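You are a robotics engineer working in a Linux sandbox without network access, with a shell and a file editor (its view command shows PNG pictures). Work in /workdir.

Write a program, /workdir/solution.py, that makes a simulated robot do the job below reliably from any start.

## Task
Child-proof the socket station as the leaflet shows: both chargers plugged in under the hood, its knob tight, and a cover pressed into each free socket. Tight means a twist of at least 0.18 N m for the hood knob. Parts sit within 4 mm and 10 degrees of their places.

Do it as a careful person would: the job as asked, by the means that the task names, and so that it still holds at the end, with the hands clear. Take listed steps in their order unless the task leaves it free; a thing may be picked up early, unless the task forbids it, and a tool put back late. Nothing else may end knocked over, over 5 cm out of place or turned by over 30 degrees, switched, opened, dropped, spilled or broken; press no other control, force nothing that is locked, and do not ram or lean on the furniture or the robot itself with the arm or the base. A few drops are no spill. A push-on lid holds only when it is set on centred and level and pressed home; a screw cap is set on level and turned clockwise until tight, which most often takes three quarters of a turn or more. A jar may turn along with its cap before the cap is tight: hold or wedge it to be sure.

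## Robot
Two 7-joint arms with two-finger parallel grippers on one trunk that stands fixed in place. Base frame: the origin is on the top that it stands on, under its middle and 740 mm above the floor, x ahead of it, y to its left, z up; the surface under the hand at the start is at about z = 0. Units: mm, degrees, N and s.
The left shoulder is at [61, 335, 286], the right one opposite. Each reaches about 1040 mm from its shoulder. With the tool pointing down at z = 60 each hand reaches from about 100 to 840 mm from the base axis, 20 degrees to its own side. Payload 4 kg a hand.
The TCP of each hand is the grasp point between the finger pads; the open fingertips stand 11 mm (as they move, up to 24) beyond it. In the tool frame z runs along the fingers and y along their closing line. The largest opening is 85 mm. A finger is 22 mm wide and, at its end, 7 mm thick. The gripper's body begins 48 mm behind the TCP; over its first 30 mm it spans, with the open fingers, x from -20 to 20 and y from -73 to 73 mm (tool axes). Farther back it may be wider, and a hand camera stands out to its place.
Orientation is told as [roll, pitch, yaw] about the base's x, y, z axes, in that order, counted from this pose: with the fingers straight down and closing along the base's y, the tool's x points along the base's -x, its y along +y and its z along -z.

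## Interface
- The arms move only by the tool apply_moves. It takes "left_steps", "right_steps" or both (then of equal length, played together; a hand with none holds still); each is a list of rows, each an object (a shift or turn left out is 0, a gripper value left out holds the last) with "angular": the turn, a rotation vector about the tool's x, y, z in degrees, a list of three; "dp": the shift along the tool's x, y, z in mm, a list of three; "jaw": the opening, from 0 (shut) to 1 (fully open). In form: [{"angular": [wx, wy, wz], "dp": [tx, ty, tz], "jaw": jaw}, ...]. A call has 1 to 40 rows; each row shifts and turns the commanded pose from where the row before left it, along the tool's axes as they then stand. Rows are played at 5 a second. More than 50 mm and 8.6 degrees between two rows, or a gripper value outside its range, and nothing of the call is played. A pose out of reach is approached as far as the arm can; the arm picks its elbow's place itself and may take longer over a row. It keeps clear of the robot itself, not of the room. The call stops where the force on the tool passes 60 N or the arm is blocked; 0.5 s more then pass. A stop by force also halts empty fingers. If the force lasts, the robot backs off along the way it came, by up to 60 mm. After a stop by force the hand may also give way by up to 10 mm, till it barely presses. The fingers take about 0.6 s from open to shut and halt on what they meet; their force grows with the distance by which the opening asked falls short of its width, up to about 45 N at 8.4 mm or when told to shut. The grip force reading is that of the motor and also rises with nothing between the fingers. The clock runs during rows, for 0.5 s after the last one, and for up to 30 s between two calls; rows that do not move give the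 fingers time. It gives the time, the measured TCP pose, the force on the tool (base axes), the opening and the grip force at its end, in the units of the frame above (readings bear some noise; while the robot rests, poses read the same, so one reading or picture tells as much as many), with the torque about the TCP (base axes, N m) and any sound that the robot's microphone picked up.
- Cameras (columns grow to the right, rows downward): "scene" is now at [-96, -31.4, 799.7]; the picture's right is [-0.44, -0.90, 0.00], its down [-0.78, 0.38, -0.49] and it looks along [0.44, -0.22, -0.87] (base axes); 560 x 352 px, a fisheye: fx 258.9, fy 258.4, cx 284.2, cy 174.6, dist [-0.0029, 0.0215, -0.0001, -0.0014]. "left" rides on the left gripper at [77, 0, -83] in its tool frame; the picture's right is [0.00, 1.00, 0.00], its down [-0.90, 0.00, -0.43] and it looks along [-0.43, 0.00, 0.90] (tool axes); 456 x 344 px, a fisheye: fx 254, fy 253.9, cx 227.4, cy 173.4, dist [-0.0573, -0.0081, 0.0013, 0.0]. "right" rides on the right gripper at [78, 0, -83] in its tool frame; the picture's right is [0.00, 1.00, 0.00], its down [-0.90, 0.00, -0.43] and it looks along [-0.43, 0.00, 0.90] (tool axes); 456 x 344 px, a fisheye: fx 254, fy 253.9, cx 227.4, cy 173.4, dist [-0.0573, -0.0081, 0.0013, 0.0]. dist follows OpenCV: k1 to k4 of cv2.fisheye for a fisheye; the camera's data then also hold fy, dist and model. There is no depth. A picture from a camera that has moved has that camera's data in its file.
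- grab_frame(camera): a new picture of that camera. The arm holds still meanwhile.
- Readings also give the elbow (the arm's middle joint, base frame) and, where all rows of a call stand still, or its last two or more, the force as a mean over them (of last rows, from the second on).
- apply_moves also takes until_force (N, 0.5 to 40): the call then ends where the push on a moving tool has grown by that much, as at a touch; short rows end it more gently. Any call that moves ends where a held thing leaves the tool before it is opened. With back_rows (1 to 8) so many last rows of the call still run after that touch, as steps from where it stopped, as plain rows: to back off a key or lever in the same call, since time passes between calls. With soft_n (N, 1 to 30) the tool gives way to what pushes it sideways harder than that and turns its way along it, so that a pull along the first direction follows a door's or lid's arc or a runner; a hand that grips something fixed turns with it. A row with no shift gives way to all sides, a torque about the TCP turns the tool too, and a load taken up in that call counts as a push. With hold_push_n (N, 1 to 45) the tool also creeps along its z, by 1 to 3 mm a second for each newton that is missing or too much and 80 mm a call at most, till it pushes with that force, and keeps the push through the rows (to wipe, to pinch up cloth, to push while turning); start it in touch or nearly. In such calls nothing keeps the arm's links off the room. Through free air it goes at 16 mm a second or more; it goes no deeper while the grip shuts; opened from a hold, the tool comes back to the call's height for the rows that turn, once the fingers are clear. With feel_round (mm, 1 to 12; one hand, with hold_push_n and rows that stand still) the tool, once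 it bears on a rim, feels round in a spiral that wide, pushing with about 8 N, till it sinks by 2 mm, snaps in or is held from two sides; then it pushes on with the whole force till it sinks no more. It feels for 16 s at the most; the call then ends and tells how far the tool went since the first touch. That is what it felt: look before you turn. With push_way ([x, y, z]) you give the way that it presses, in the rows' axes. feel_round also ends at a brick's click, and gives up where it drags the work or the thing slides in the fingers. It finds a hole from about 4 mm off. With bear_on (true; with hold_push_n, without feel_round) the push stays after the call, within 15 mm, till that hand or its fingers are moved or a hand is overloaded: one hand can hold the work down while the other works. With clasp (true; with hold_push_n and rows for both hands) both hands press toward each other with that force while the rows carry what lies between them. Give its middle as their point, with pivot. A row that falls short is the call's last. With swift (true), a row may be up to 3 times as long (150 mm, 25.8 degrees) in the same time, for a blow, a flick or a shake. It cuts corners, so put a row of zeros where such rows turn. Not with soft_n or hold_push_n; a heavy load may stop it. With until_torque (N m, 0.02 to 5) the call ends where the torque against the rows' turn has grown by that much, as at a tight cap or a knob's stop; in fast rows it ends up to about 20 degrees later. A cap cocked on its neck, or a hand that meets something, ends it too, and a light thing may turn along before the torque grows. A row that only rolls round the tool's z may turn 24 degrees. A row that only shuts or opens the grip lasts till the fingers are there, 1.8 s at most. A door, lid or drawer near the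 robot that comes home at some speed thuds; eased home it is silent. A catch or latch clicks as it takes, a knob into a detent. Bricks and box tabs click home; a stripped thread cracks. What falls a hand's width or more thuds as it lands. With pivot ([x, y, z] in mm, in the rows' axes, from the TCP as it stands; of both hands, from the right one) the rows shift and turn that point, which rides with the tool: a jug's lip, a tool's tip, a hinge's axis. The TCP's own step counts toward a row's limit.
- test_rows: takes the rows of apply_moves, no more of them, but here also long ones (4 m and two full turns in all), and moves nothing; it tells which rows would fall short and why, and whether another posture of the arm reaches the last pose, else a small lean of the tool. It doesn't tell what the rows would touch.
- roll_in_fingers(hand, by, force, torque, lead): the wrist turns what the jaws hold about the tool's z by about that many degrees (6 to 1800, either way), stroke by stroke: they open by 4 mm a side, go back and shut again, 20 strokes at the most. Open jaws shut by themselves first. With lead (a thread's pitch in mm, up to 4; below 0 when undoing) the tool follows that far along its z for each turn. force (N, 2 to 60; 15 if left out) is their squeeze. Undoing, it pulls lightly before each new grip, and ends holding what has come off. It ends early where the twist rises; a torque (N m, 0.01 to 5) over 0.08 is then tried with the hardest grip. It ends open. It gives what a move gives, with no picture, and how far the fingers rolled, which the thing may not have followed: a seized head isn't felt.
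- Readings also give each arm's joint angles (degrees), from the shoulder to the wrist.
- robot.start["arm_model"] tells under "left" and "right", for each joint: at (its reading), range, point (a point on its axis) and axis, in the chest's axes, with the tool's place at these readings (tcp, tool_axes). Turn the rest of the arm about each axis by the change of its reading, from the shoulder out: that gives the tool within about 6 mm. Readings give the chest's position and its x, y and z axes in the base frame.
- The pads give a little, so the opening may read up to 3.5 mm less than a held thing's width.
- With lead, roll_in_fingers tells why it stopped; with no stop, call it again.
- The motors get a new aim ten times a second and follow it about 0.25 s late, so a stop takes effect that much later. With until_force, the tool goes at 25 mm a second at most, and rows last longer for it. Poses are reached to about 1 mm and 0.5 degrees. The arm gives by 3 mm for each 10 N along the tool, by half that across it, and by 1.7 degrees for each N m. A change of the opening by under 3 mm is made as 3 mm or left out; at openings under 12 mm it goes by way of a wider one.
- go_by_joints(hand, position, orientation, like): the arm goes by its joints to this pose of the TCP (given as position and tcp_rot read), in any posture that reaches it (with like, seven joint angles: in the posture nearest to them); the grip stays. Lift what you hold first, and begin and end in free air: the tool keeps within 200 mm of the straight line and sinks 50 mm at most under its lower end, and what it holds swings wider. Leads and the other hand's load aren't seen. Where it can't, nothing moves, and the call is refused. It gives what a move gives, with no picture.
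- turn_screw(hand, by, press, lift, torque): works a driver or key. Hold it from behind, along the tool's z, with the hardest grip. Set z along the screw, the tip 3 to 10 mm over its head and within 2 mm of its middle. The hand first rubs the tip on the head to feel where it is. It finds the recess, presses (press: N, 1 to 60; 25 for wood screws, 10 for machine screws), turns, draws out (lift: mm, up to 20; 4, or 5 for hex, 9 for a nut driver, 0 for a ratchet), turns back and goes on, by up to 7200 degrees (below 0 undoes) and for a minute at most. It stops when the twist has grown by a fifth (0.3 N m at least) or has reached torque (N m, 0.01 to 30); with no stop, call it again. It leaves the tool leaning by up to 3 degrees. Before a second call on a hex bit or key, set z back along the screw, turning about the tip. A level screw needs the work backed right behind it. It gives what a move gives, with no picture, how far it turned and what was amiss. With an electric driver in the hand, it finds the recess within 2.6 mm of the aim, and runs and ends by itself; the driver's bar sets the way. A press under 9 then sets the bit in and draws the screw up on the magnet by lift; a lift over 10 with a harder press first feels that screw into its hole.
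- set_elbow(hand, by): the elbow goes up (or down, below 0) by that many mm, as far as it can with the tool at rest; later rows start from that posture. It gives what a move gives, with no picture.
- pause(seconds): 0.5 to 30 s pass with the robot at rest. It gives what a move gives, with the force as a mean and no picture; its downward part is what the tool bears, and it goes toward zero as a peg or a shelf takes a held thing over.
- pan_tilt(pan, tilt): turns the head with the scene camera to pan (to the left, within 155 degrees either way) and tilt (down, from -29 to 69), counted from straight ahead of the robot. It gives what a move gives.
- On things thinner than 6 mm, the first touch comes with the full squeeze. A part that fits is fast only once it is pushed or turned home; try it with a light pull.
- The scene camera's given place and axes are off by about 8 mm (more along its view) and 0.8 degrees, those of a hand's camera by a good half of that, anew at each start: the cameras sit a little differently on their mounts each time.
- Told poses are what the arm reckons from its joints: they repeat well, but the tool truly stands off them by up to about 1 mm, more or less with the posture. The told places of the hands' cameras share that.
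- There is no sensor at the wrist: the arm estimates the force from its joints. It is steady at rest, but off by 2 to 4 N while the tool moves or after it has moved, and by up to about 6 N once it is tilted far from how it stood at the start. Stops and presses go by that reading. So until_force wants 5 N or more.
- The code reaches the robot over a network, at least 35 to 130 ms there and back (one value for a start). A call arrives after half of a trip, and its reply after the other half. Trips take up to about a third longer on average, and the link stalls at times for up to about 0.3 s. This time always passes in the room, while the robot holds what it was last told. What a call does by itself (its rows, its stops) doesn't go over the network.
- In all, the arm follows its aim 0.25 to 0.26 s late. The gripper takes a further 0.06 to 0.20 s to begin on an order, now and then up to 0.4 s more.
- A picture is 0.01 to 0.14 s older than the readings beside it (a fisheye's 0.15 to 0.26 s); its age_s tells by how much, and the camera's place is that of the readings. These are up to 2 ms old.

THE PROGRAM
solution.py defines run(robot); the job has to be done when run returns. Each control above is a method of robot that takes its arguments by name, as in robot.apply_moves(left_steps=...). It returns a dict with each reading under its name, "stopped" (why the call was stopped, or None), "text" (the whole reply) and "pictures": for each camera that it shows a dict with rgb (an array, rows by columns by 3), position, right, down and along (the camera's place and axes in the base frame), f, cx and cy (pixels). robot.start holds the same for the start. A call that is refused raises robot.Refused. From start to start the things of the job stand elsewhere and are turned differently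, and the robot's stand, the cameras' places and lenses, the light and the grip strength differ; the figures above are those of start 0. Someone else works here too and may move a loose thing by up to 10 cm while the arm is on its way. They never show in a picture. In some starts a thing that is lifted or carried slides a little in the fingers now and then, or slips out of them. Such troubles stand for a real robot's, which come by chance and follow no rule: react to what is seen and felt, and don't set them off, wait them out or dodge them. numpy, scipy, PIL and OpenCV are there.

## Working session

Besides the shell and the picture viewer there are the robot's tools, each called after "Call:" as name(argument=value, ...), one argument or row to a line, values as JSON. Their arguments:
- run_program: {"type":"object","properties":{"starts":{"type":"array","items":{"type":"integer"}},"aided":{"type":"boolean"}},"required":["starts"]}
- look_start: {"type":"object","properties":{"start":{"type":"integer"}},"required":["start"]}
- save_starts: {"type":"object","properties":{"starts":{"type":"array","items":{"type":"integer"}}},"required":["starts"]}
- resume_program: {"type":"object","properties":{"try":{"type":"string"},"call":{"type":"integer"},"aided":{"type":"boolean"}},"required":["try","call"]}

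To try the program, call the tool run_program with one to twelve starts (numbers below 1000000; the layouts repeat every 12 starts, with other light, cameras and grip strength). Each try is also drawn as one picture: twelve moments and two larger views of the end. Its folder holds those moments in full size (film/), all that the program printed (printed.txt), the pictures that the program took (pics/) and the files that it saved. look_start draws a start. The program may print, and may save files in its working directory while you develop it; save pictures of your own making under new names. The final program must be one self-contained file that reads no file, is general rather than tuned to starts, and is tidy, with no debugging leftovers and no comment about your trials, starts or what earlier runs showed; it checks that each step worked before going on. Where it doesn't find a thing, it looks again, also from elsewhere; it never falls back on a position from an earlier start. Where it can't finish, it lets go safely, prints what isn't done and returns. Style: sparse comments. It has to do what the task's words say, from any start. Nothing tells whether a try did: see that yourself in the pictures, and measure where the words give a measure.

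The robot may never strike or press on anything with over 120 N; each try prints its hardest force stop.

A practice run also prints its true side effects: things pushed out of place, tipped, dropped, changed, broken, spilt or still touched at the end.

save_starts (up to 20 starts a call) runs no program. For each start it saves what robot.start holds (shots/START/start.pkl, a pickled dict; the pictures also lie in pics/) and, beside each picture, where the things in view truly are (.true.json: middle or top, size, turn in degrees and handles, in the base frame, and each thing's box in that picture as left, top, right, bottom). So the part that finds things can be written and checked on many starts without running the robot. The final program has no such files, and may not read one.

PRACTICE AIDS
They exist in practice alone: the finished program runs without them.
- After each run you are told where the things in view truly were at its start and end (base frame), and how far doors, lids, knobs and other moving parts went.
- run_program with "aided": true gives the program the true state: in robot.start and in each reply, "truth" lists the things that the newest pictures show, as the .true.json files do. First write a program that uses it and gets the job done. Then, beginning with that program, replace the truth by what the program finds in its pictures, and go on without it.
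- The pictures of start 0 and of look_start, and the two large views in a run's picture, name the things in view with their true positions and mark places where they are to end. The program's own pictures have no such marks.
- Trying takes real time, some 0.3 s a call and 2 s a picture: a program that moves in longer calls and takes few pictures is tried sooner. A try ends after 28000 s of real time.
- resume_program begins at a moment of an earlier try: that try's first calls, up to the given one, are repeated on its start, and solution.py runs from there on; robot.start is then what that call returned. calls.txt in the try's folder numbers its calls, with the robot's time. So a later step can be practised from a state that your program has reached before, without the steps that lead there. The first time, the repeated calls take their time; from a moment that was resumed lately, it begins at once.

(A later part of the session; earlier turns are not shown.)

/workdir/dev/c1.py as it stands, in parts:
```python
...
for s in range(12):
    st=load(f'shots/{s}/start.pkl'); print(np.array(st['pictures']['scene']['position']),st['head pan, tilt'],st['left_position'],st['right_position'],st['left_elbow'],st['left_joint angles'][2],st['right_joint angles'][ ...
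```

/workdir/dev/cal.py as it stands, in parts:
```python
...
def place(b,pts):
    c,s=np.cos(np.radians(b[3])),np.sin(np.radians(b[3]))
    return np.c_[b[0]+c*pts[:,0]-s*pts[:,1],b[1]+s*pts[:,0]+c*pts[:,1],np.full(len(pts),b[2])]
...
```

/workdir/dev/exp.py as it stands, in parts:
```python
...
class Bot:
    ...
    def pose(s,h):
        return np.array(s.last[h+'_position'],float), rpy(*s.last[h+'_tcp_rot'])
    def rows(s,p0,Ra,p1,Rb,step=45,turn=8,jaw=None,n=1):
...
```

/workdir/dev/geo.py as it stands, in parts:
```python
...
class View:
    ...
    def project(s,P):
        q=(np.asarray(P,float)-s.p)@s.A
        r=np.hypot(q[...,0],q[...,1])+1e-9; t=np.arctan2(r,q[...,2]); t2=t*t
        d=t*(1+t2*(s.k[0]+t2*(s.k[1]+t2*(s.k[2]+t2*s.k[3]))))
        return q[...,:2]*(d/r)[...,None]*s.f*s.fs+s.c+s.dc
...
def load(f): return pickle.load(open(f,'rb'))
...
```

View /workdir/dev/v1.png

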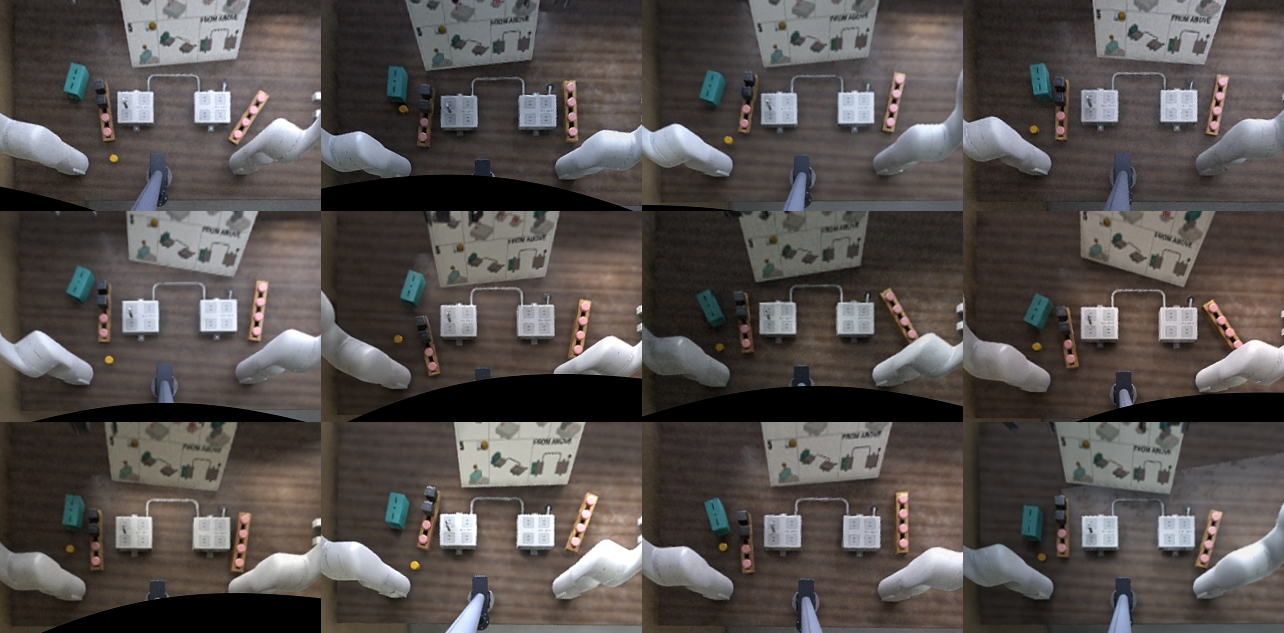

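```bash
cd /workdir; cat > dev/c2.py <<'E'
import sys; sys.path.insert(0,'dev')
from geo import *
import json
np.set_printoptions(precision=1,suppress=True,linewidth=200)
S={}
for s in range(32):
    st=load(f'shots/{s}/start.pkl')
    for cam in ('scene','left','right'):
        v=View(st['pictures'][cam]); T=json.load(open(f'shots/{s}/pics/000_{cam}.true.json'))['things']
        lab=cv2.cvtColor(cv2.GaussianBlur(v.rgb,(0,0),1).astype(np.float32)/255,cv2.COLOR_RGB2Lab)
        def samp(k,P):
            uv=v.project(np.array(P,float)).round().astype(int)
            if 30<uv[0]<lab.shape[1]-30 and 10<uv[1]<(lab.shape[0]-10 if cam=='scene' else 190):
                w=lab[uv[1]-5:uv[1]+6,uv[0]-5:uv[0]+6].reshape(-1,3); c=np.hypot(w[:,1],w[:,2])
                if k=='cover': c=w[:,1]-.5*w[:,2]
                if k=='rail': c=w[:,2]
                x=w[np.argsort(-c)[12]] if k not in('table','white') else np.median(w,0)
                S.setdefault((k,cam=='scene'),[]).append([*x,np.hypot(x[1],x[2]),np.degrees(np.arctan2(x[2],x[1]))])
        for t in T:
            k=t['name'].split()[-1]
            if 'box' in t and k in('cover','knob','hood'): samp(k,[*t['centre'][:2],t['foot_top_z'][1]-3])
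            if 'box' in t and k=='rail':
                a=np.radians(t['yaw']+90); samp(k,[t['centre'][0]-108*np.cos(a),t['centre'][1]-108*np.sin(a),20])
        for P in ([130,0,0],[270,-60,0],[130,-150,0],[460,-400,0],[300,460,0]): samp('table',P)
        for P in ([270,-210,34],): samp('white',P)
for k,x in sorted(S.items()):
    q=np.percentile(x,[2,15,50,85,98],axis=0).T; print(k,len(x),'L',q[0],'a',q[1],'b',q[2],'C',q[3],'h',q[4])
E
python3 dev/c2.py
```

```text
('cover', False) 91 L [50.4 61.2 75.1 81.5 84.1] a [18.9 20.7 24.  26.4 29.2] b [-1.   1.1  5.2  7.5 11.6] C [19.3 21.6 24.5 27.2 31.4] h [-2.8  3.  12.2 18.6 22.7]
('cover', True) 192 L [40.8 51.5 66.8 78.5 85.9] a [14.6 17.3 19.6 21.9 24.9] b [-1.7  0.   3.6  8.1 11. ] C [14.8 17.7 20.3 22.9 26. ] h [-5.   0.1 11.5 20.3 28.4]
('hood', False) 31 L [27.8 37.7 42.8 46.6 50.8] a [-22.1 -18.6 -17.3 -15.6 -13.8] b [-14.  -12.   -9.2  -6.5  -3.7] C [14.9 18.1 19.7 21.4 23.1] h [-166.4 -161.1 -151.8 -143.  -139. ]
('hood', True) 32 L [26.8 36.  43.1 50.5 54.9] a [-20.2 -18.  -15.9 -13.2 -11.8] b [-13.8 -12.8  -9.9  -5.9  -4.5] C [13.7 16.5 18.9 21.5 23.5] h [-164.3 -157.8 -148.5 -140.8 -137.7]
('knob', False) 7 L [37.3 37.7 42.6 46.1 49.3] a [-1.4  0.5  4.7  5.   6.4] b [36.7 39.2 41.6 46.8 49. ] C [37.  39.3 41.6 47.  49.5] h [82.3 82.4 84.3 89.3 92. ]
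('knob', True) 32 L [31.6 36.3 45.6 61.7 70.4] a [1.1 1.9 3.5 5.6 6.5] b [28.1 30.7 38.7 49.6 58.6] C [28.2 31.  39.  49.8 58.6] h [79.9 82.5 84.6 87.6 88.5]
('rail', False) 6 L [34.4 34.6 40.  43.  48. ] a [ 5.9  7.1  8.6  9.2 10.5] b [17.4 18.  19.2 21.  21.5] C [18.4 19.5 21.3 22.9 23.2] h [62.  63.9 67.8 69.  71.3]
('rail', True) 63 L [24.4 30.8 40.4 50.9 96.1] a [ 0.3  4.6  6.2  8.8 12.2] b [ 0.5 11.4 15.1 19.3 24. ] C [ 3.7 12.9 16.4 21.7 26.7] h [ 3.1 61.  67.7 71.5 76.4]
('table', False) 114 L [14.8 19.4 33.  46.7 53. ] a [1.6 2.6 4.2 5.7 7.9] b [ 1.7  3.3  6.4 10.2 12.6] C [ 2.4  4.6  7.6 11.9 13.9] h [27.2 48.2 57.6 64.7 72.2]
('table', True) 160 L [13.5 19.4 34.2 43.9 52.6] a [1.9 2.5 3.5 5.1 6.6] b [-0.2  1.6  4.5  8.5 11.7] C [ 2.5  3.3  5.7  9.7 13. ] h [-4.6 30.5 50.2 63.3 68.6]
('white', False) 35 L [64.7 68.7 73.9 84.2 91.2] a [-2.8 -1.3 -0.1  1.6  3.1] b [-12.   -7.9  -5.2  -1.8   1.9] C [ 1.3  2.8  5.4  7.9 12.2] h [-116.1 -102.1  -90.4  -66.    81.5]
('white', True) 32 L [58.9 67.2 78.  84.7 93.7] a [-1.7 -0.7  0.2  1.8  2.5] b [-11.4 -10.   -6.3  -2.9   0.6] C [ 0.9  3.3  6.4 10.1 11.4] h [-111.5  -94.4  -88.   -69.1  119. ]
```

```bash
cd /workdir; mkdir -p src; cat > src/a_geo.py <<'E'
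"""Child-proofs the socket station in the leaflet's order: chargers, covers, hood, knob."""
import itertools
from dataclasses import dataclass

import cv2
import numpy as np
from scipy.optimize import least_squares, linear_sum_assignment
from scipy.spatial.transform import Rotation

# Lengths are in mm and angles in degrees. A pose is a 4x4 matrix in the base frame.
DOWN = np.diag([-1.0, 1.0, -1.0, 1.0])
FACE = 34.0
SLOT = 6.35
STUD_TOP = 62.0


def pose(p=(0, 0, 0), yaw=0.0, pitch=0.0, roll=0.0):
    T = np.eye(4)
    T[:3, :3] = Rotation.from_euler("xyz", [roll, pitch, yaw], degrees=True).as_matrix()
    T[:3, 3] = p
    return T


def twist(x):
    T = np.eye(4)
    T[:3, :3] = Rotation.from_rotvec(x[3:], degrees=True).as_matrix()
    T[:3, 3] = x[:3]
    return T


def inv(T):
    return np.linalg.inv(T)


def apply(T, points):
    return np.asarray(points, float) @ np.swapaxes(T[..., :3, :3], -1, -2) + T[..., None, :3, 3]


def shifted(T, shift):
    T = T.copy()
    T[..., :3, 3] += shift
    return T


def raised(T, height):
    return shifted(T, [0, 0, height])


def yaw_of(T):
    return np.degrees(np.arctan2(T[1, 0], T[0, 0]))


def turn_between(A, B):
    return Rotation.from_matrix(A[:3, :3].T @ B[:3, :3]).as_rotvec(degrees=True)


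def apart(A, B):
    return np.linalg.norm(A[:2, 3] - B[:2, 3])


def wrap(angle, period=360):
    return (angle + period / 2) % period - period / 2


def norm(v):
    return np.linalg.norm(v, axis=-1)


@dataclass(frozen=True)
class Shape:
    """A rounded box with its origin in the middle of its foot. Blades are spaced along its x."""
    name: str
    size: tuple
    corner: float = 0.0
    bevel: float = 0.0
    blades: float = 0.0

    @property
    def round(self):
        return self.corner == self.size[0] / 2

    @property
    def middle(self):
        return np.array([0, 0, self.size[2] / 2])

    def ring(self, z, inset=0.0):
        radius = max(self.corner - inset, 0)
        a = np.radians(np.linspace(0, 90, 10 if self.round else 4))
        quarter = np.array(self.size[:2]) / 2 - inset - radius + radius * np.c_[np.cos(a), np.sin(a)]
        xy = np.vstack([quarter * s for s in ((1, 1), (-1, 1), (-1, -1), (1, -1))])
        return np.c_[xy, np.full(len(xy), z)]

    def corners(self):
        height = self.size[2]
        return np.vstack([self.ring(0), self.ring(height - self.bevel), self.ring(height, self.bevel)])

    def distance(self, local):
        q = np.abs(local - self.middle) - np.array(self.size) / 2
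        flat = q[..., :2] + self.corner
        side = norm(np.maximum(flat, 0)) + np.minimum(flat.max(-1), 0) - self.corner
        q = np.stack([side, q[..., 2]], -1)
        return norm(np.maximum(q, 0)) + np.minimum(q.max(-1), 0)


COVER = Shape("cover", (33, 33, 12), 16.5, 2, 15)
CHARGER = Shape("charger", (36, 34, 38), 3, 2, 15)
HOOD = Shape("hood", (112, 54, 50), 3, 2)
KNOB = Shape("knob", (30, 30, 18), 15, 2)
RAIL = Shape("rail", (44, 230, 22))
BLOCK = Shape("block", (120, 136, FACE), 6)
POST = Shape("post", (11, 11, STUD_TOP), 5.5)
LEAFLET = Shape("leaflet", (10, 430, 300))
E
cat > src/b_view.py <<'E'


class View:
    """A fisheye picture with its camera's pose; `mount` corrects the told pose."""

    def __init__(self, picture, mount=np.eye(4)):
        self.rgb = picture["rgb"].astype(np.float32)
        self.lab = cv2.cvtColor(cv2.GaussianBlur(self.rgb, (0, 0), 0.8) / 255, cv2.COLOR_RGB2Lab)
        u, _, vt = np.linalg.svd(np.array([picture[k] for k in ("right", "down", "along")], float).T)
        self.told = pose(picture["position"])
        self.told[:3, :3] = u @ vt
        self.focal = np.array([picture["f"], picture["fy"]])
        self.centre = np.array([picture["cx"], picture["cy"]])
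        self.dist = np.r_[picture["dist"][::-1], 1]
        self.correct(mount)

    def correct(self, mount):
        T = self.told @ mount
        self.eye, self.axes = T[:3, 3], T[:3, :3]
        return self

    def project(self, points):
        q = (np.asarray(points, float) - self.eye) @ self.axes
        r = norm(q[..., :2]) + 1e-9
        t = np.arctan2(r, q[..., 2])
        return q[..., :2] * (t * np.polyval(self.dist, t * t) / r)[..., None] * self.focal + self.centre

    def ray(self, pixels):
        m = (np.asarray(pixels, float) - self.centre) / self.focal
        t = d = norm(m) + 1e-9
        for _ in range(12):
            t = d / np.polyval(self.dist, t * t)
        return np.concatenate([m * (np.sin(t) / d)[..., None], np.cos(t)[..., None]], -1) @ self.axes.T

    def at(self, pixels, z):
        ray = self.ray(pixels)
        return self.eye + ray * ((z - self.eye[2]) / np.minimum(ray[..., 2], -0.02))[..., None]

    def inside(self, pixels, margin=3):
        return ((pixels > margin) & (pixels < np.array(self.rgb.shape[1::-1]) - 1 - margin)).all(-1)

    def sample(self, image, pixels):
        pixels = pixels.astype(np.float32)
        return cv2.remap(image, pixels[..., 0], pixels[..., 1], cv2.INTER_LINEAR,
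                         borderMode=cv2.BORDER_REPLICATE)

    def flat(self, image, T, half, step):
        """The image as it lies on the xy plane of T, with each cell's place."""
        x, y = grid(half, step)
        places = apply(T, np.stack([x, y, 0 * x], -1))
        return self.sample(image, self.project(places)), places

    def likeness(self, shape):
        """How much each pixel has the shape's colour; over 1 counts as a match."""
        light, a, b = np.moveaxis(self.lab, -1, 0)
        if shape is COVER:
            return (a - 0.6 * np.maximum(b, 0)) / 9.5
        if shape is HOOD:
            return np.minimum(-a - 0.4 * b, -2 * a) / 9
        if shape is KNOB:
            return np.minimum(b / (light + 16) / 0.42, (b - 1.5 * a) / 12)
        if shape is RAIL:
            return (b + a) / 16
        return np.minimum((b + 3) / -5 + 0 * a, 3)


def grid(half, step):
    return np.meshgrid(*[np.arange(-round(h / step), round(h / step) + 1) * step for h in half], indexing="ij")


def patch(x, y, centre, half):
    return ((abs(x - centre[0]) <= half[0]) & (abs(y - centre[1]) <= half[1])).astype(np.float32)


def match(view, image, T, reach, template, step, yaws=(0,), count=1, spacing=0):
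    """The best places and turns of a flat template round T, as (score, pose)."""
    template = template.astype(np.float32)
    edge = np.array(template.shape) // 2
    hits = []
    for yaw in yaws:
        turned = T @ pose(yaw=yaw)
        flat, places = view.flat(image, turned, reach + edge * step, step)
        score = cv2.matchTemplate(flat, template, cv2.TM_CCOEFF_NORMED)
        places = places[edge[0]:, edge[1]:][:score.shape[0], :score.shape[1]]
        for _ in range(count):
            i, k = np.unravel_index(score.argmax(), score.shape)
            found = turned.copy()
            found[:3, 3] = places[i, k]
            if 0 < i < score.shape[0] - 1 and 0 < k < score.shape[1] - 1:
                found = found @ pose([step * summit(*score[i - 1:i + 2, k]), step * summit(*score[i, k - 1:k + 2]), 0])
                hits.append((score[i, k], found))
            score[norm(places - places[i, k]) <= spacing] = -1
    best = []
    for score, found in sorted(hits, key=lambda hit: -hit[0]):
        if len(best) < count and all(apart(found, other) > spacing for _, other in best):
            best.append((score, found))
    return best


def summit(before, peak, after):
    return np.clip((after - before) / (2 * (2 * peak - before - after) + 1e-9), -0.5, 0.5)


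def outline(view, shape, T):
    """Points on the shape's silhouette in its own frame, their pixels and the outward normals."""
    corners = shape.corners()
    rays = apply(T, corners) - view.eye
    axis = rays.mean(0)
    plane = rays @ np.linalg.svd(axis[None])[2][1:].T / (rays @ axis)[:, None] * norm(axis) ** 2
    hull = corners[cv2.convexHull(plane.astype(np.float32), returnPoints=False)[:, 0]]
    hull = np.vstack([hull, hull[:1]])
    run = np.r_[0, np.cumsum(norm(np.diff(view.project(apply(T, hull)), axis=0)))]
    stops = np.linspace(0, run[-1], int(np.clip(run[-1] / 2, 24, 200)), endpoint=False)
    points = np.stack([np.interp(stops, run, hull[:, i]) for i in range(3)], -1)
    pixels = view.project(apply(T, points))
    along = np.roll(pixels, -1, 0) - np.roll(pixels, 1, 0)
    normals = along[:, ::-1] * [1, -1] / (norm(along)[:, None] + 1e-9)
    return points, pixels, normals * np.sign((normals * (pixels - pixels.mean(0))).sum())


def edge_offsets(view, image, pixels, normals, reach):
    """How far along each normal the strongest edge lies, and its strength."""
    steps = np.arange(-reach - 1.5, reach + 1.6, 0.5)
    profile = view.sample(image, pixels[:, None] + steps[None, :, None] * normals[:, None])
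    change = profile[:, :-4] - profile[:, 4:]
    change = norm(change) if change.ndim == 3 else change
    peak = (change[:, 1:-1] >= change[:, :-2]) & (change[:, 1:-1] > change[:, 2:])
    merit = peak * change[:, 1:-1] * (1 - 0.5 * (steps[3:-3] / reach) ** 2)
    best, rows = merit.argmax(1) + 1, np.arange(len(pixels))
    offsets = steps[best + 2] + 0.5 * summit(change[rows, best - 1], change[rows, best], change[rows, best + 1])
    return offsets, np.where((merit.max(1) > 0) & view.inside(pixels), change[rows, best], 0)


def fit(views, shape, T, slack, reaches=(8, 5, 3, 2, 2), axes=None):
    """Moves T till the silhouette lies on the pictures' edges. `slack` is the doubt in the three
    shifts and three turns about the shape's middle, along `axes`. Gives the pose and the share
    of the outline that lies on an edge."""
    about = np.eye(4) if axes is None else axes.copy()
    about[:3, 3] = apply(T, shape.middle)[0]
    slack, back = np.array(slack, float), inv(about)
    x, now = np.zeros(6), T
    for reach in reaches:
        seen = []
        for view in views:
            points, pixels, normals = outline(view, shape, now)
            if reach > 2:
                image, least = np.clip(view.likeness(shape), 0, 1.6), 0.25
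            else:
                image, least = view.rgb, 10
            offsets, strength = edge_offsets(view, image, pixels, normals, reach)
            seen.append((view, points, pixels + offsets[:, None] * normals, normals, strength > least))

        def misses(x):
            moved = about @ twist(x * slack) @ back @ T
            return np.concatenate([((v.project(apply(moved, p)) - goal) * n).sum(1)[ok] for v, p, goal, n, ok in seen])

        for scale in (reach / 2, reach / 3, reach / 4):
            r = misses(x)
            J = np.stack([(misses(x + 1e-3 * e) - r) * 1e3 for e in np.eye(6)], 1)
            weighted = J.T / (1 + (r / scale) ** 2) / 4
            x = x - np.linalg.solve(weighted @ J + np.eye(6), weighted @ r + x)
        now = about @ twist(x * slack) @ back @ T
    return now, (abs(misses(x)) < 1).sum() / sum(len(s[1]) for s in seen)
E
cat > dev/lib.py <<'E'
import glob,json,pickle,sys
import numpy as np,cv2
np.set_printoptions(precision=2,suppress=True,linewidth=200)
exec(''.join(open(f).read() for f in sorted(glob.glob('/workdir/src/[a-y]_*.py'))))
def load(f): return pickle.load(open(f,'rb'))
def loadpic(f):
    f=f.replace('.png','').replace('.json','')
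    d=json.load(open(f+'.json')); d['rgb']=cv2.imread(f+'.png')[...,::-1].copy(); return d
def tool(read,h): return pose(read[h+'_position'],*read[h+'_tcp_rot'][::-1])@DOWN
def crop(v,items,sc=4,half=55,txt=''):
    c=v.project(apply(items[0][1],items[0][0].middle))[0]
    if items[0][0].name in('hood','rail'): sc,half=sc/2.5,half*2.5
    M=np.array([[-sc,0,(c[0]+half)*sc],[0,-sc,(c[1]+half)*sc]])
    n=int(round(2*half*sc)); im=cv2.warpAffine(np.clip(255*(v.rgb/255)**.8,0,255).astype(np.uint8),M,(n,n),flags=cv2.INTER_CUBIC)[...,::-1].copy()
    for (sh,T),col in zip(items,[(0,255,0),(0,0,255),(255,0,0)]*9):
        for p in outline(v,sh,T)[1]:
            q=M@np.r_[p,1]; cv2.circle(im,(int(q[0]*16),int(q[1]*16)),10,col,-1,cv2.LINE_AA,4)
    for i,t in enumerate(txt.split('\n')): cv2.putText(im,t,(3,12+13*i),0,.42,(0,255,255),1)
    return im
def sheet(ims,cols,f='/workdir/dev/v1.png'):
    H=max(i.shape[0] for i in ims);W=max(i.shape[1] for i in ims)
    ims=[np.pad(i,((0,H-i.shape[0]),(0,W-i.shape[1]),(0,0))) for i in ims]
    while len(ims)%cols: ims.append(ims[0]*0)
    cv2.imwrite(f,np.vstack([np.hstack(ims[i:i+cols]) for i in range(0,len(ims),cols)]))
def desc(T): return np.r_[T[:3,3],Rotation.from_matrix(T[:3,:3]).as_euler('xyz',degrees=True)]
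E
cat > dev/t1.py <<'E'
exec(open('/workdir/dev/lib.py').read())
FIX={h:twist(np.load(f'dev/fix_{h}.npy')[:6]) for h in('left','right')}
ims=[]
def go(f,h,sh,T,slack=(10,10,0,0,0,0),inhand=False,reaches=(8,5,3,2,2)):
    d=load(f'runs/{f}.pkl'); v=View(d['pic'],FIX[h]); ax=None
    if inhand: ax=tool(d['read'],h); T=ax@DOWN@T
    F,q=fit([v],sh,T,slack,axes=ax,reaches=reaches)
    o=desc(inv(ax@DOWN)@F if inhand else F); print(f,sh.name,o,round(q,2))
    ims.append(crop(v,[(sh,F)],sc=3,txt=f'{f[11:]} {q:.2f}'))
H=(3,1,3,0,5,0)
go('007_start1/cover_0','right',COVER,pose([231,223,22]))
go('007_start1/cover_0','right',COVER,pose([175,229,22]))
go('010_start1/ch30_a','right',COVER,pose([231,223,22]))
go('010_start1/ch30_d','right',COVER,pose([231,223,22]))
go('007_start1/cover_1','right',COVER,pose([0,0,-25]),H,1)
go('009_start1/in0','right',COVER,pose([0,0,-25]),H,1)
go('010_start1/ch30_a','right',KNOB,pose([289,311,0]))
go('010_start1/ch30_b','right',KNOB,pose([289,311,0]))
go('010_start1/knob_a','right',KNOB,pose([0,0,-28]),H,1)
go('010_start1/ch30_a','right',CHARGER,pose([342,212,22],-96),(5,5,0,0,0,5),reaches=(2,2,2))
go('010_start1/ch30_b','right',CHARGER,pose([342,212,22],-96),(5,5,0,0,0,5),reaches=(2,2,2))
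go('010_start1/ch30_c','right',CHARGER,pose([0,0,-36]),H,1,reaches=(2,2,2))
go('010_start1/ch30_d','right',CHARGER,pose([0,0,-36]),H,1,reaches=(2,2,2))
go('010_start1/hood_a','left',HOOD,pose([0,0,-50]),H,1)
go('010_start1/hood_c','left',HOOD,pose([0,0,-50]),H,1)
go('010_start1/ch30_a','right',RAIL,pose([259,221,0],-96),(10,10,0,0,0,5))
sheet(ims,4)
E
python3 dev/t1.py
```

```text
007_start1/cover_0 cover [230.97 222.54  22.     0.     0.     0.  ] 0.89
007_start1/cover_0 cover [175.1  228.04  22.     0.     0.     0.  ] 1.0
010_start1/ch30_a cover [231.94 222.08  22.     0.     0.     0.  ] 0.87
010_start1/ch30_d cover [229.66 222.49  22.     0.     0.     0.  ] 0.9
007_start1/cover_1 cover [  0.05  -0.56 -24.43   0.    -1.14   0.  ] 0.76
009_start1/in0 cover [  0.19  -0.64 -26.38   0.     3.04   0.  ] 0.72
010_start1/ch30_a knob [288.47 309.85   0.     0.     0.     0.  ] 0.96
010_start1/ch30_b knob [287.57 309.43   0.     0.     0.     0.  ] 0.88
010_start1/knob_a knob [  4.33  -0.59 -28.08  -0.    -0.47   0.  ] 0.76
010_start1/ch30_a charger [342.31 210.06  22.     0.     0.   -95.59] 0.82
010_start1/ch30_b charger [342.09 212.26  22.     0.     0.   -96.57] 0.48
010_start1/ch30_c charger [  4.27   0.08 -39.7    0.    -4.02  -0.  ] 0.73
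010_start1/ch30_d charger [  0.44  -0.6  -37.44  -0.     2.33   0.  ] 0.5
010_start1/hood_a hood [  0.17   0.63 -51.76   0.    -0.43  -0.  ] 0.96
010_start1/hood_c hood [  0.56   0.46 -51.71  -0.    -0.73  -0.  ] 0.96
010_start1/ch30_a rail [259.43 214.32   0.     0.     0.   -95.74] 0.54
```

View /workdir/dev/v1.png

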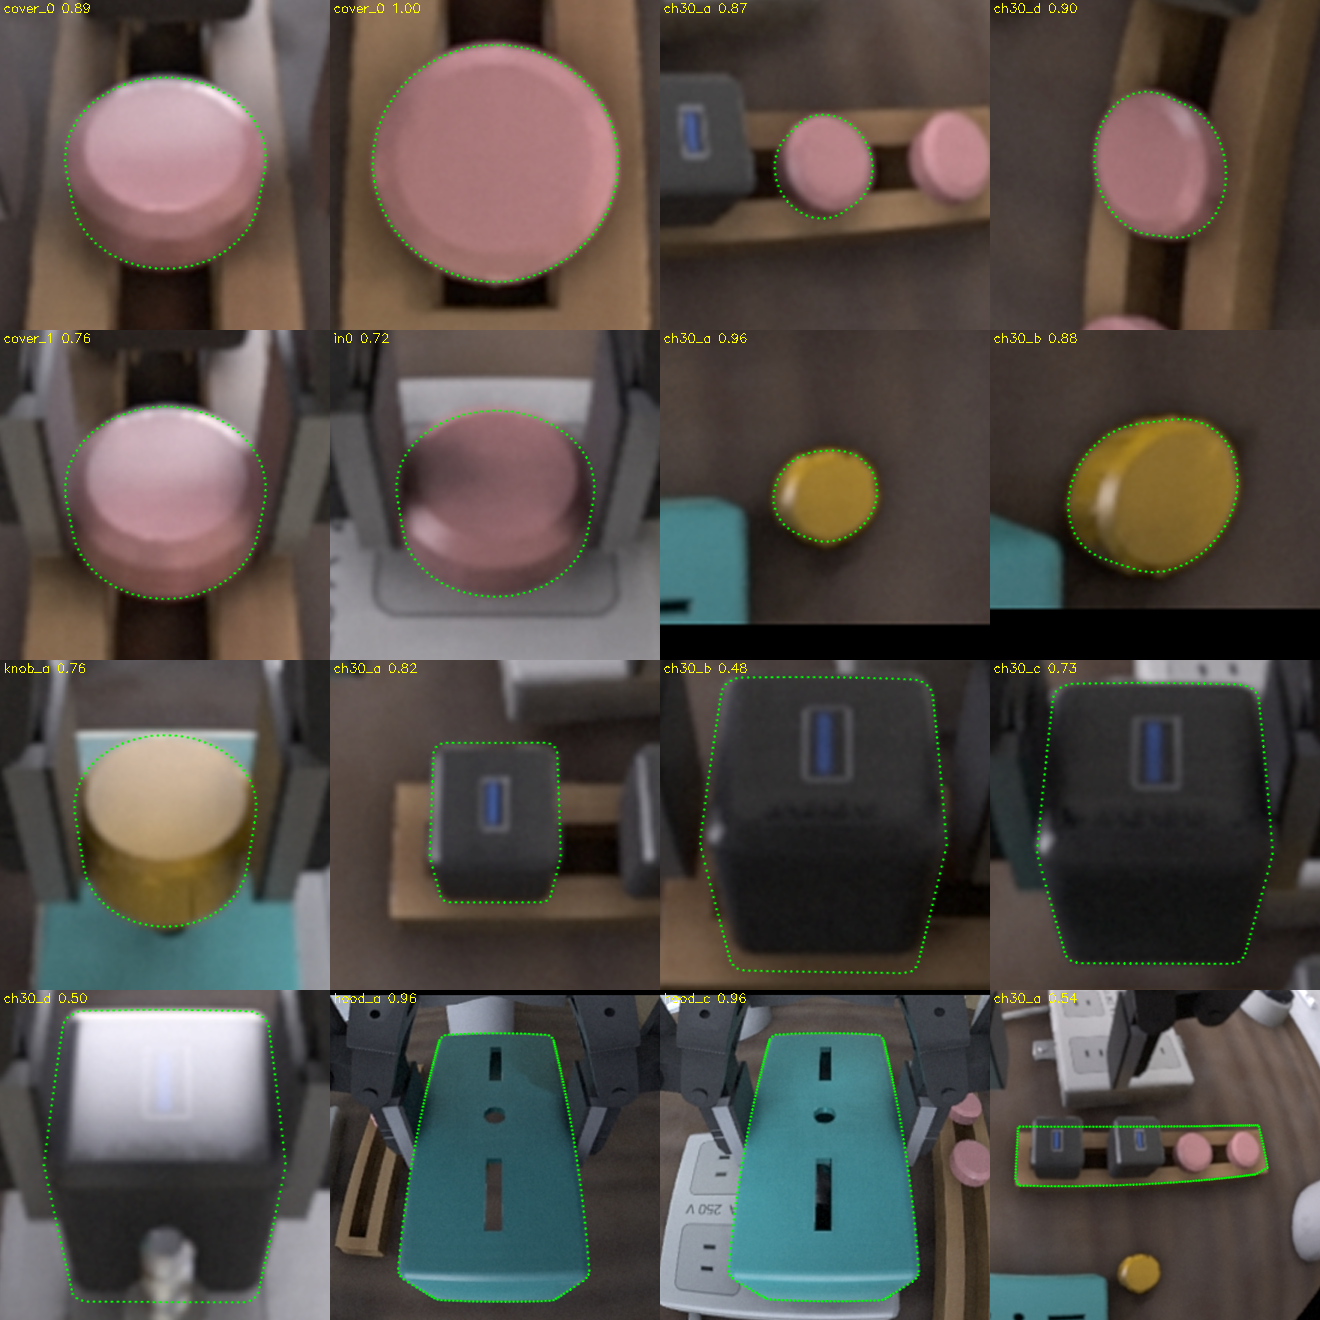

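```bash
cd /workdir; python3 - <<'E'
import re
s=open('src/a_geo.py').read()
s=s.replace('''    bevel: float = 0.0
    blades''','''    bevels: tuple = (0.0, 0.0)
    blades''')
s=s.replace('''        height = self.size[2]
        return np.vstack([self.ring(0), self.ring(height - self.bevel), self.ring(height, self.bevel)])
''','''        (foot, top), height = self.bevels, self.size[2]
        arc = ((0, 1), (0.29, 0.29), (1, 0))
        return np.vstack([self.ring(foot * u, foot * v) for u, v in arc]
                         + [self.ring(height - top * u, top * v) for u, v in arc])
''')
s=s.replace('16.5, 2, 15','16.5, (0, 3), 15').replace('38), 3, 2, 15','38), 4, (4, 4), 15').replace('50), 3, 2)','50), 3, (0, 3))').replace('18), 15, 2)','18), 15, (0, 1))')
open('src/a_geo.py','w').write(s)
E
cat > dev/t2.py <<'E'
exec(open('/workdir/dev/lib.py').read())
FIX={h:twist(np.load(f'dev/fix_{h}.npy')[:6]) for h in('left','right')}
print({h:np.load(f'dev/fix_{h}.npy') for h in FIX})
def V(f,h='right'): return View(load(f'runs/{f}.pkl')['pic'],FIX[h])
def shapefit(name,mk,x0,groups):
    n=len(x0); x=np.r_[x0,np.concatenate([g[1] for g in groups])].astype(float)
    def P(x,i): g=x[n+4*i:n+4*i+4]; return pose([g[0],g[1],groups[i][1][2]],g[3])
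    for it in range(5):
        ob=[]
        for i,(vs,_) in enumerate(groups):
            for v in vs:
                pts,px,nr=outline(v,mk(x),P(x,i)); o,s=edge_offsets(v,v.rgb,px,nr,3 if it<2 else 2)
                ok=s>12; ob.append((i,v,(px+o[:,None]*nr)[ok],nr[ok]))
        def res(y):
            out=[]
            for i,v,g,nr in ob:
                pts,px,n2=outline(v,mk(y),P(y,i))
                c=px.astype(np.float32)
                out+= [-cv2.pointPolygonTest(c,(float(a),float(b)),True) for a,b in g]
            return np.r_[out,(y-x)*.05]
        r=least_squares(res,x,loss='cauchy',f_scale=.5,diff_step=None,jac=lambda y:np.stack([(res(y+.1*e)-res(y-.1*e))/.2 for e in np.eye(len(y))],1),max_nfev=6); x=r.x
    print(name,x,np.median(abs(r.fun)))
    return [crop(v,[(mk(x),P(x,i))],sc=2.4) for i,(vs,_) in enumerate(groups) for v in vs]
R='010_start1/'
ims=shapefit('charger',lambda x:Shape('c',(x[0],x[1],x[2]),x[3],(abs(x[4]),abs(x[5]))),[36,34,38,4,4,4],
  [([V(R+'ch30_a'),V(R+'ch30_b')],[342,212,22,-96]),([V(R+'ch30_a'),V(R+'ch30_b'),V(R+'ch30_c'),V(R+'ch30_d'),V(R+'ch-30_a'),V(R+'ch-30_b')],[287,217,22,-96]),([V(R+'ch30_e'),V(R+'ch-30_a'),V(R+'ch-30_c')],[299.7,122.5,34,0]),([V(R+'ch-30_e')],[239.7,122.5,34,0])])
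ims+=shapefit('cover',lambda x:Shape('c',(x[0],x[0],x[1]),x[0]/2,(abs(x[2]),abs(x[3]))),[33,12,.5,3],
  [([V('007_start1/cover_0'),V(R+'ch30_a'),V(R+'ch30_d'),V(R+'ch-30_b'),V(R+'knob_a')],[231,222.5,22,0]),([V('007_start1/cover_0'),V(R+'ch-30_b'),V(R+'knob_a')],[175,228,22,0])])
ims+=shapefit('knob',lambda x:Shape('c',(x[0],x[0],x[1]),x[0]/2,(abs(x[2]),abs(x[3]))),[30,18,.5,1],
  [([V('007_start1/knob_0'),V(R+'ch30_a'),V(R+'ch30_b'),V(R+'ch-30_b')],[288.5,310,0,0])])
sheet(ims,6)
E
time python3 dev/t2.py
```

```text
{'left': array([-1.48,  3.39,  6.9 , -0.33,  0.01, -0.19]), 'right': array([-0.53,  3.03, -1.27, -0.93,  0.25, -0.22])}
charger [ 36.3   33.64  35.07   4.23   5.29  -0.03 341.27 211.23  22.   -95.98 286.72 216.55  22.   -95.71 301.44 122.38  34.     0.47 240.99 122.78  34.     0.28] 0.39857873593059284
cover [ 33.21   9.99   0.     0.52 231.06 222.6   22.    -0.15 175.19 228.08  22.     0.28] 0.37819316320695157
knob [ 29.34  20.74   0.87   4.1  288.37 309.8    0.    -4.54] 0.463570185270692
real	0m9.023s
user	0m10.776s
sys	0m0.056s
```

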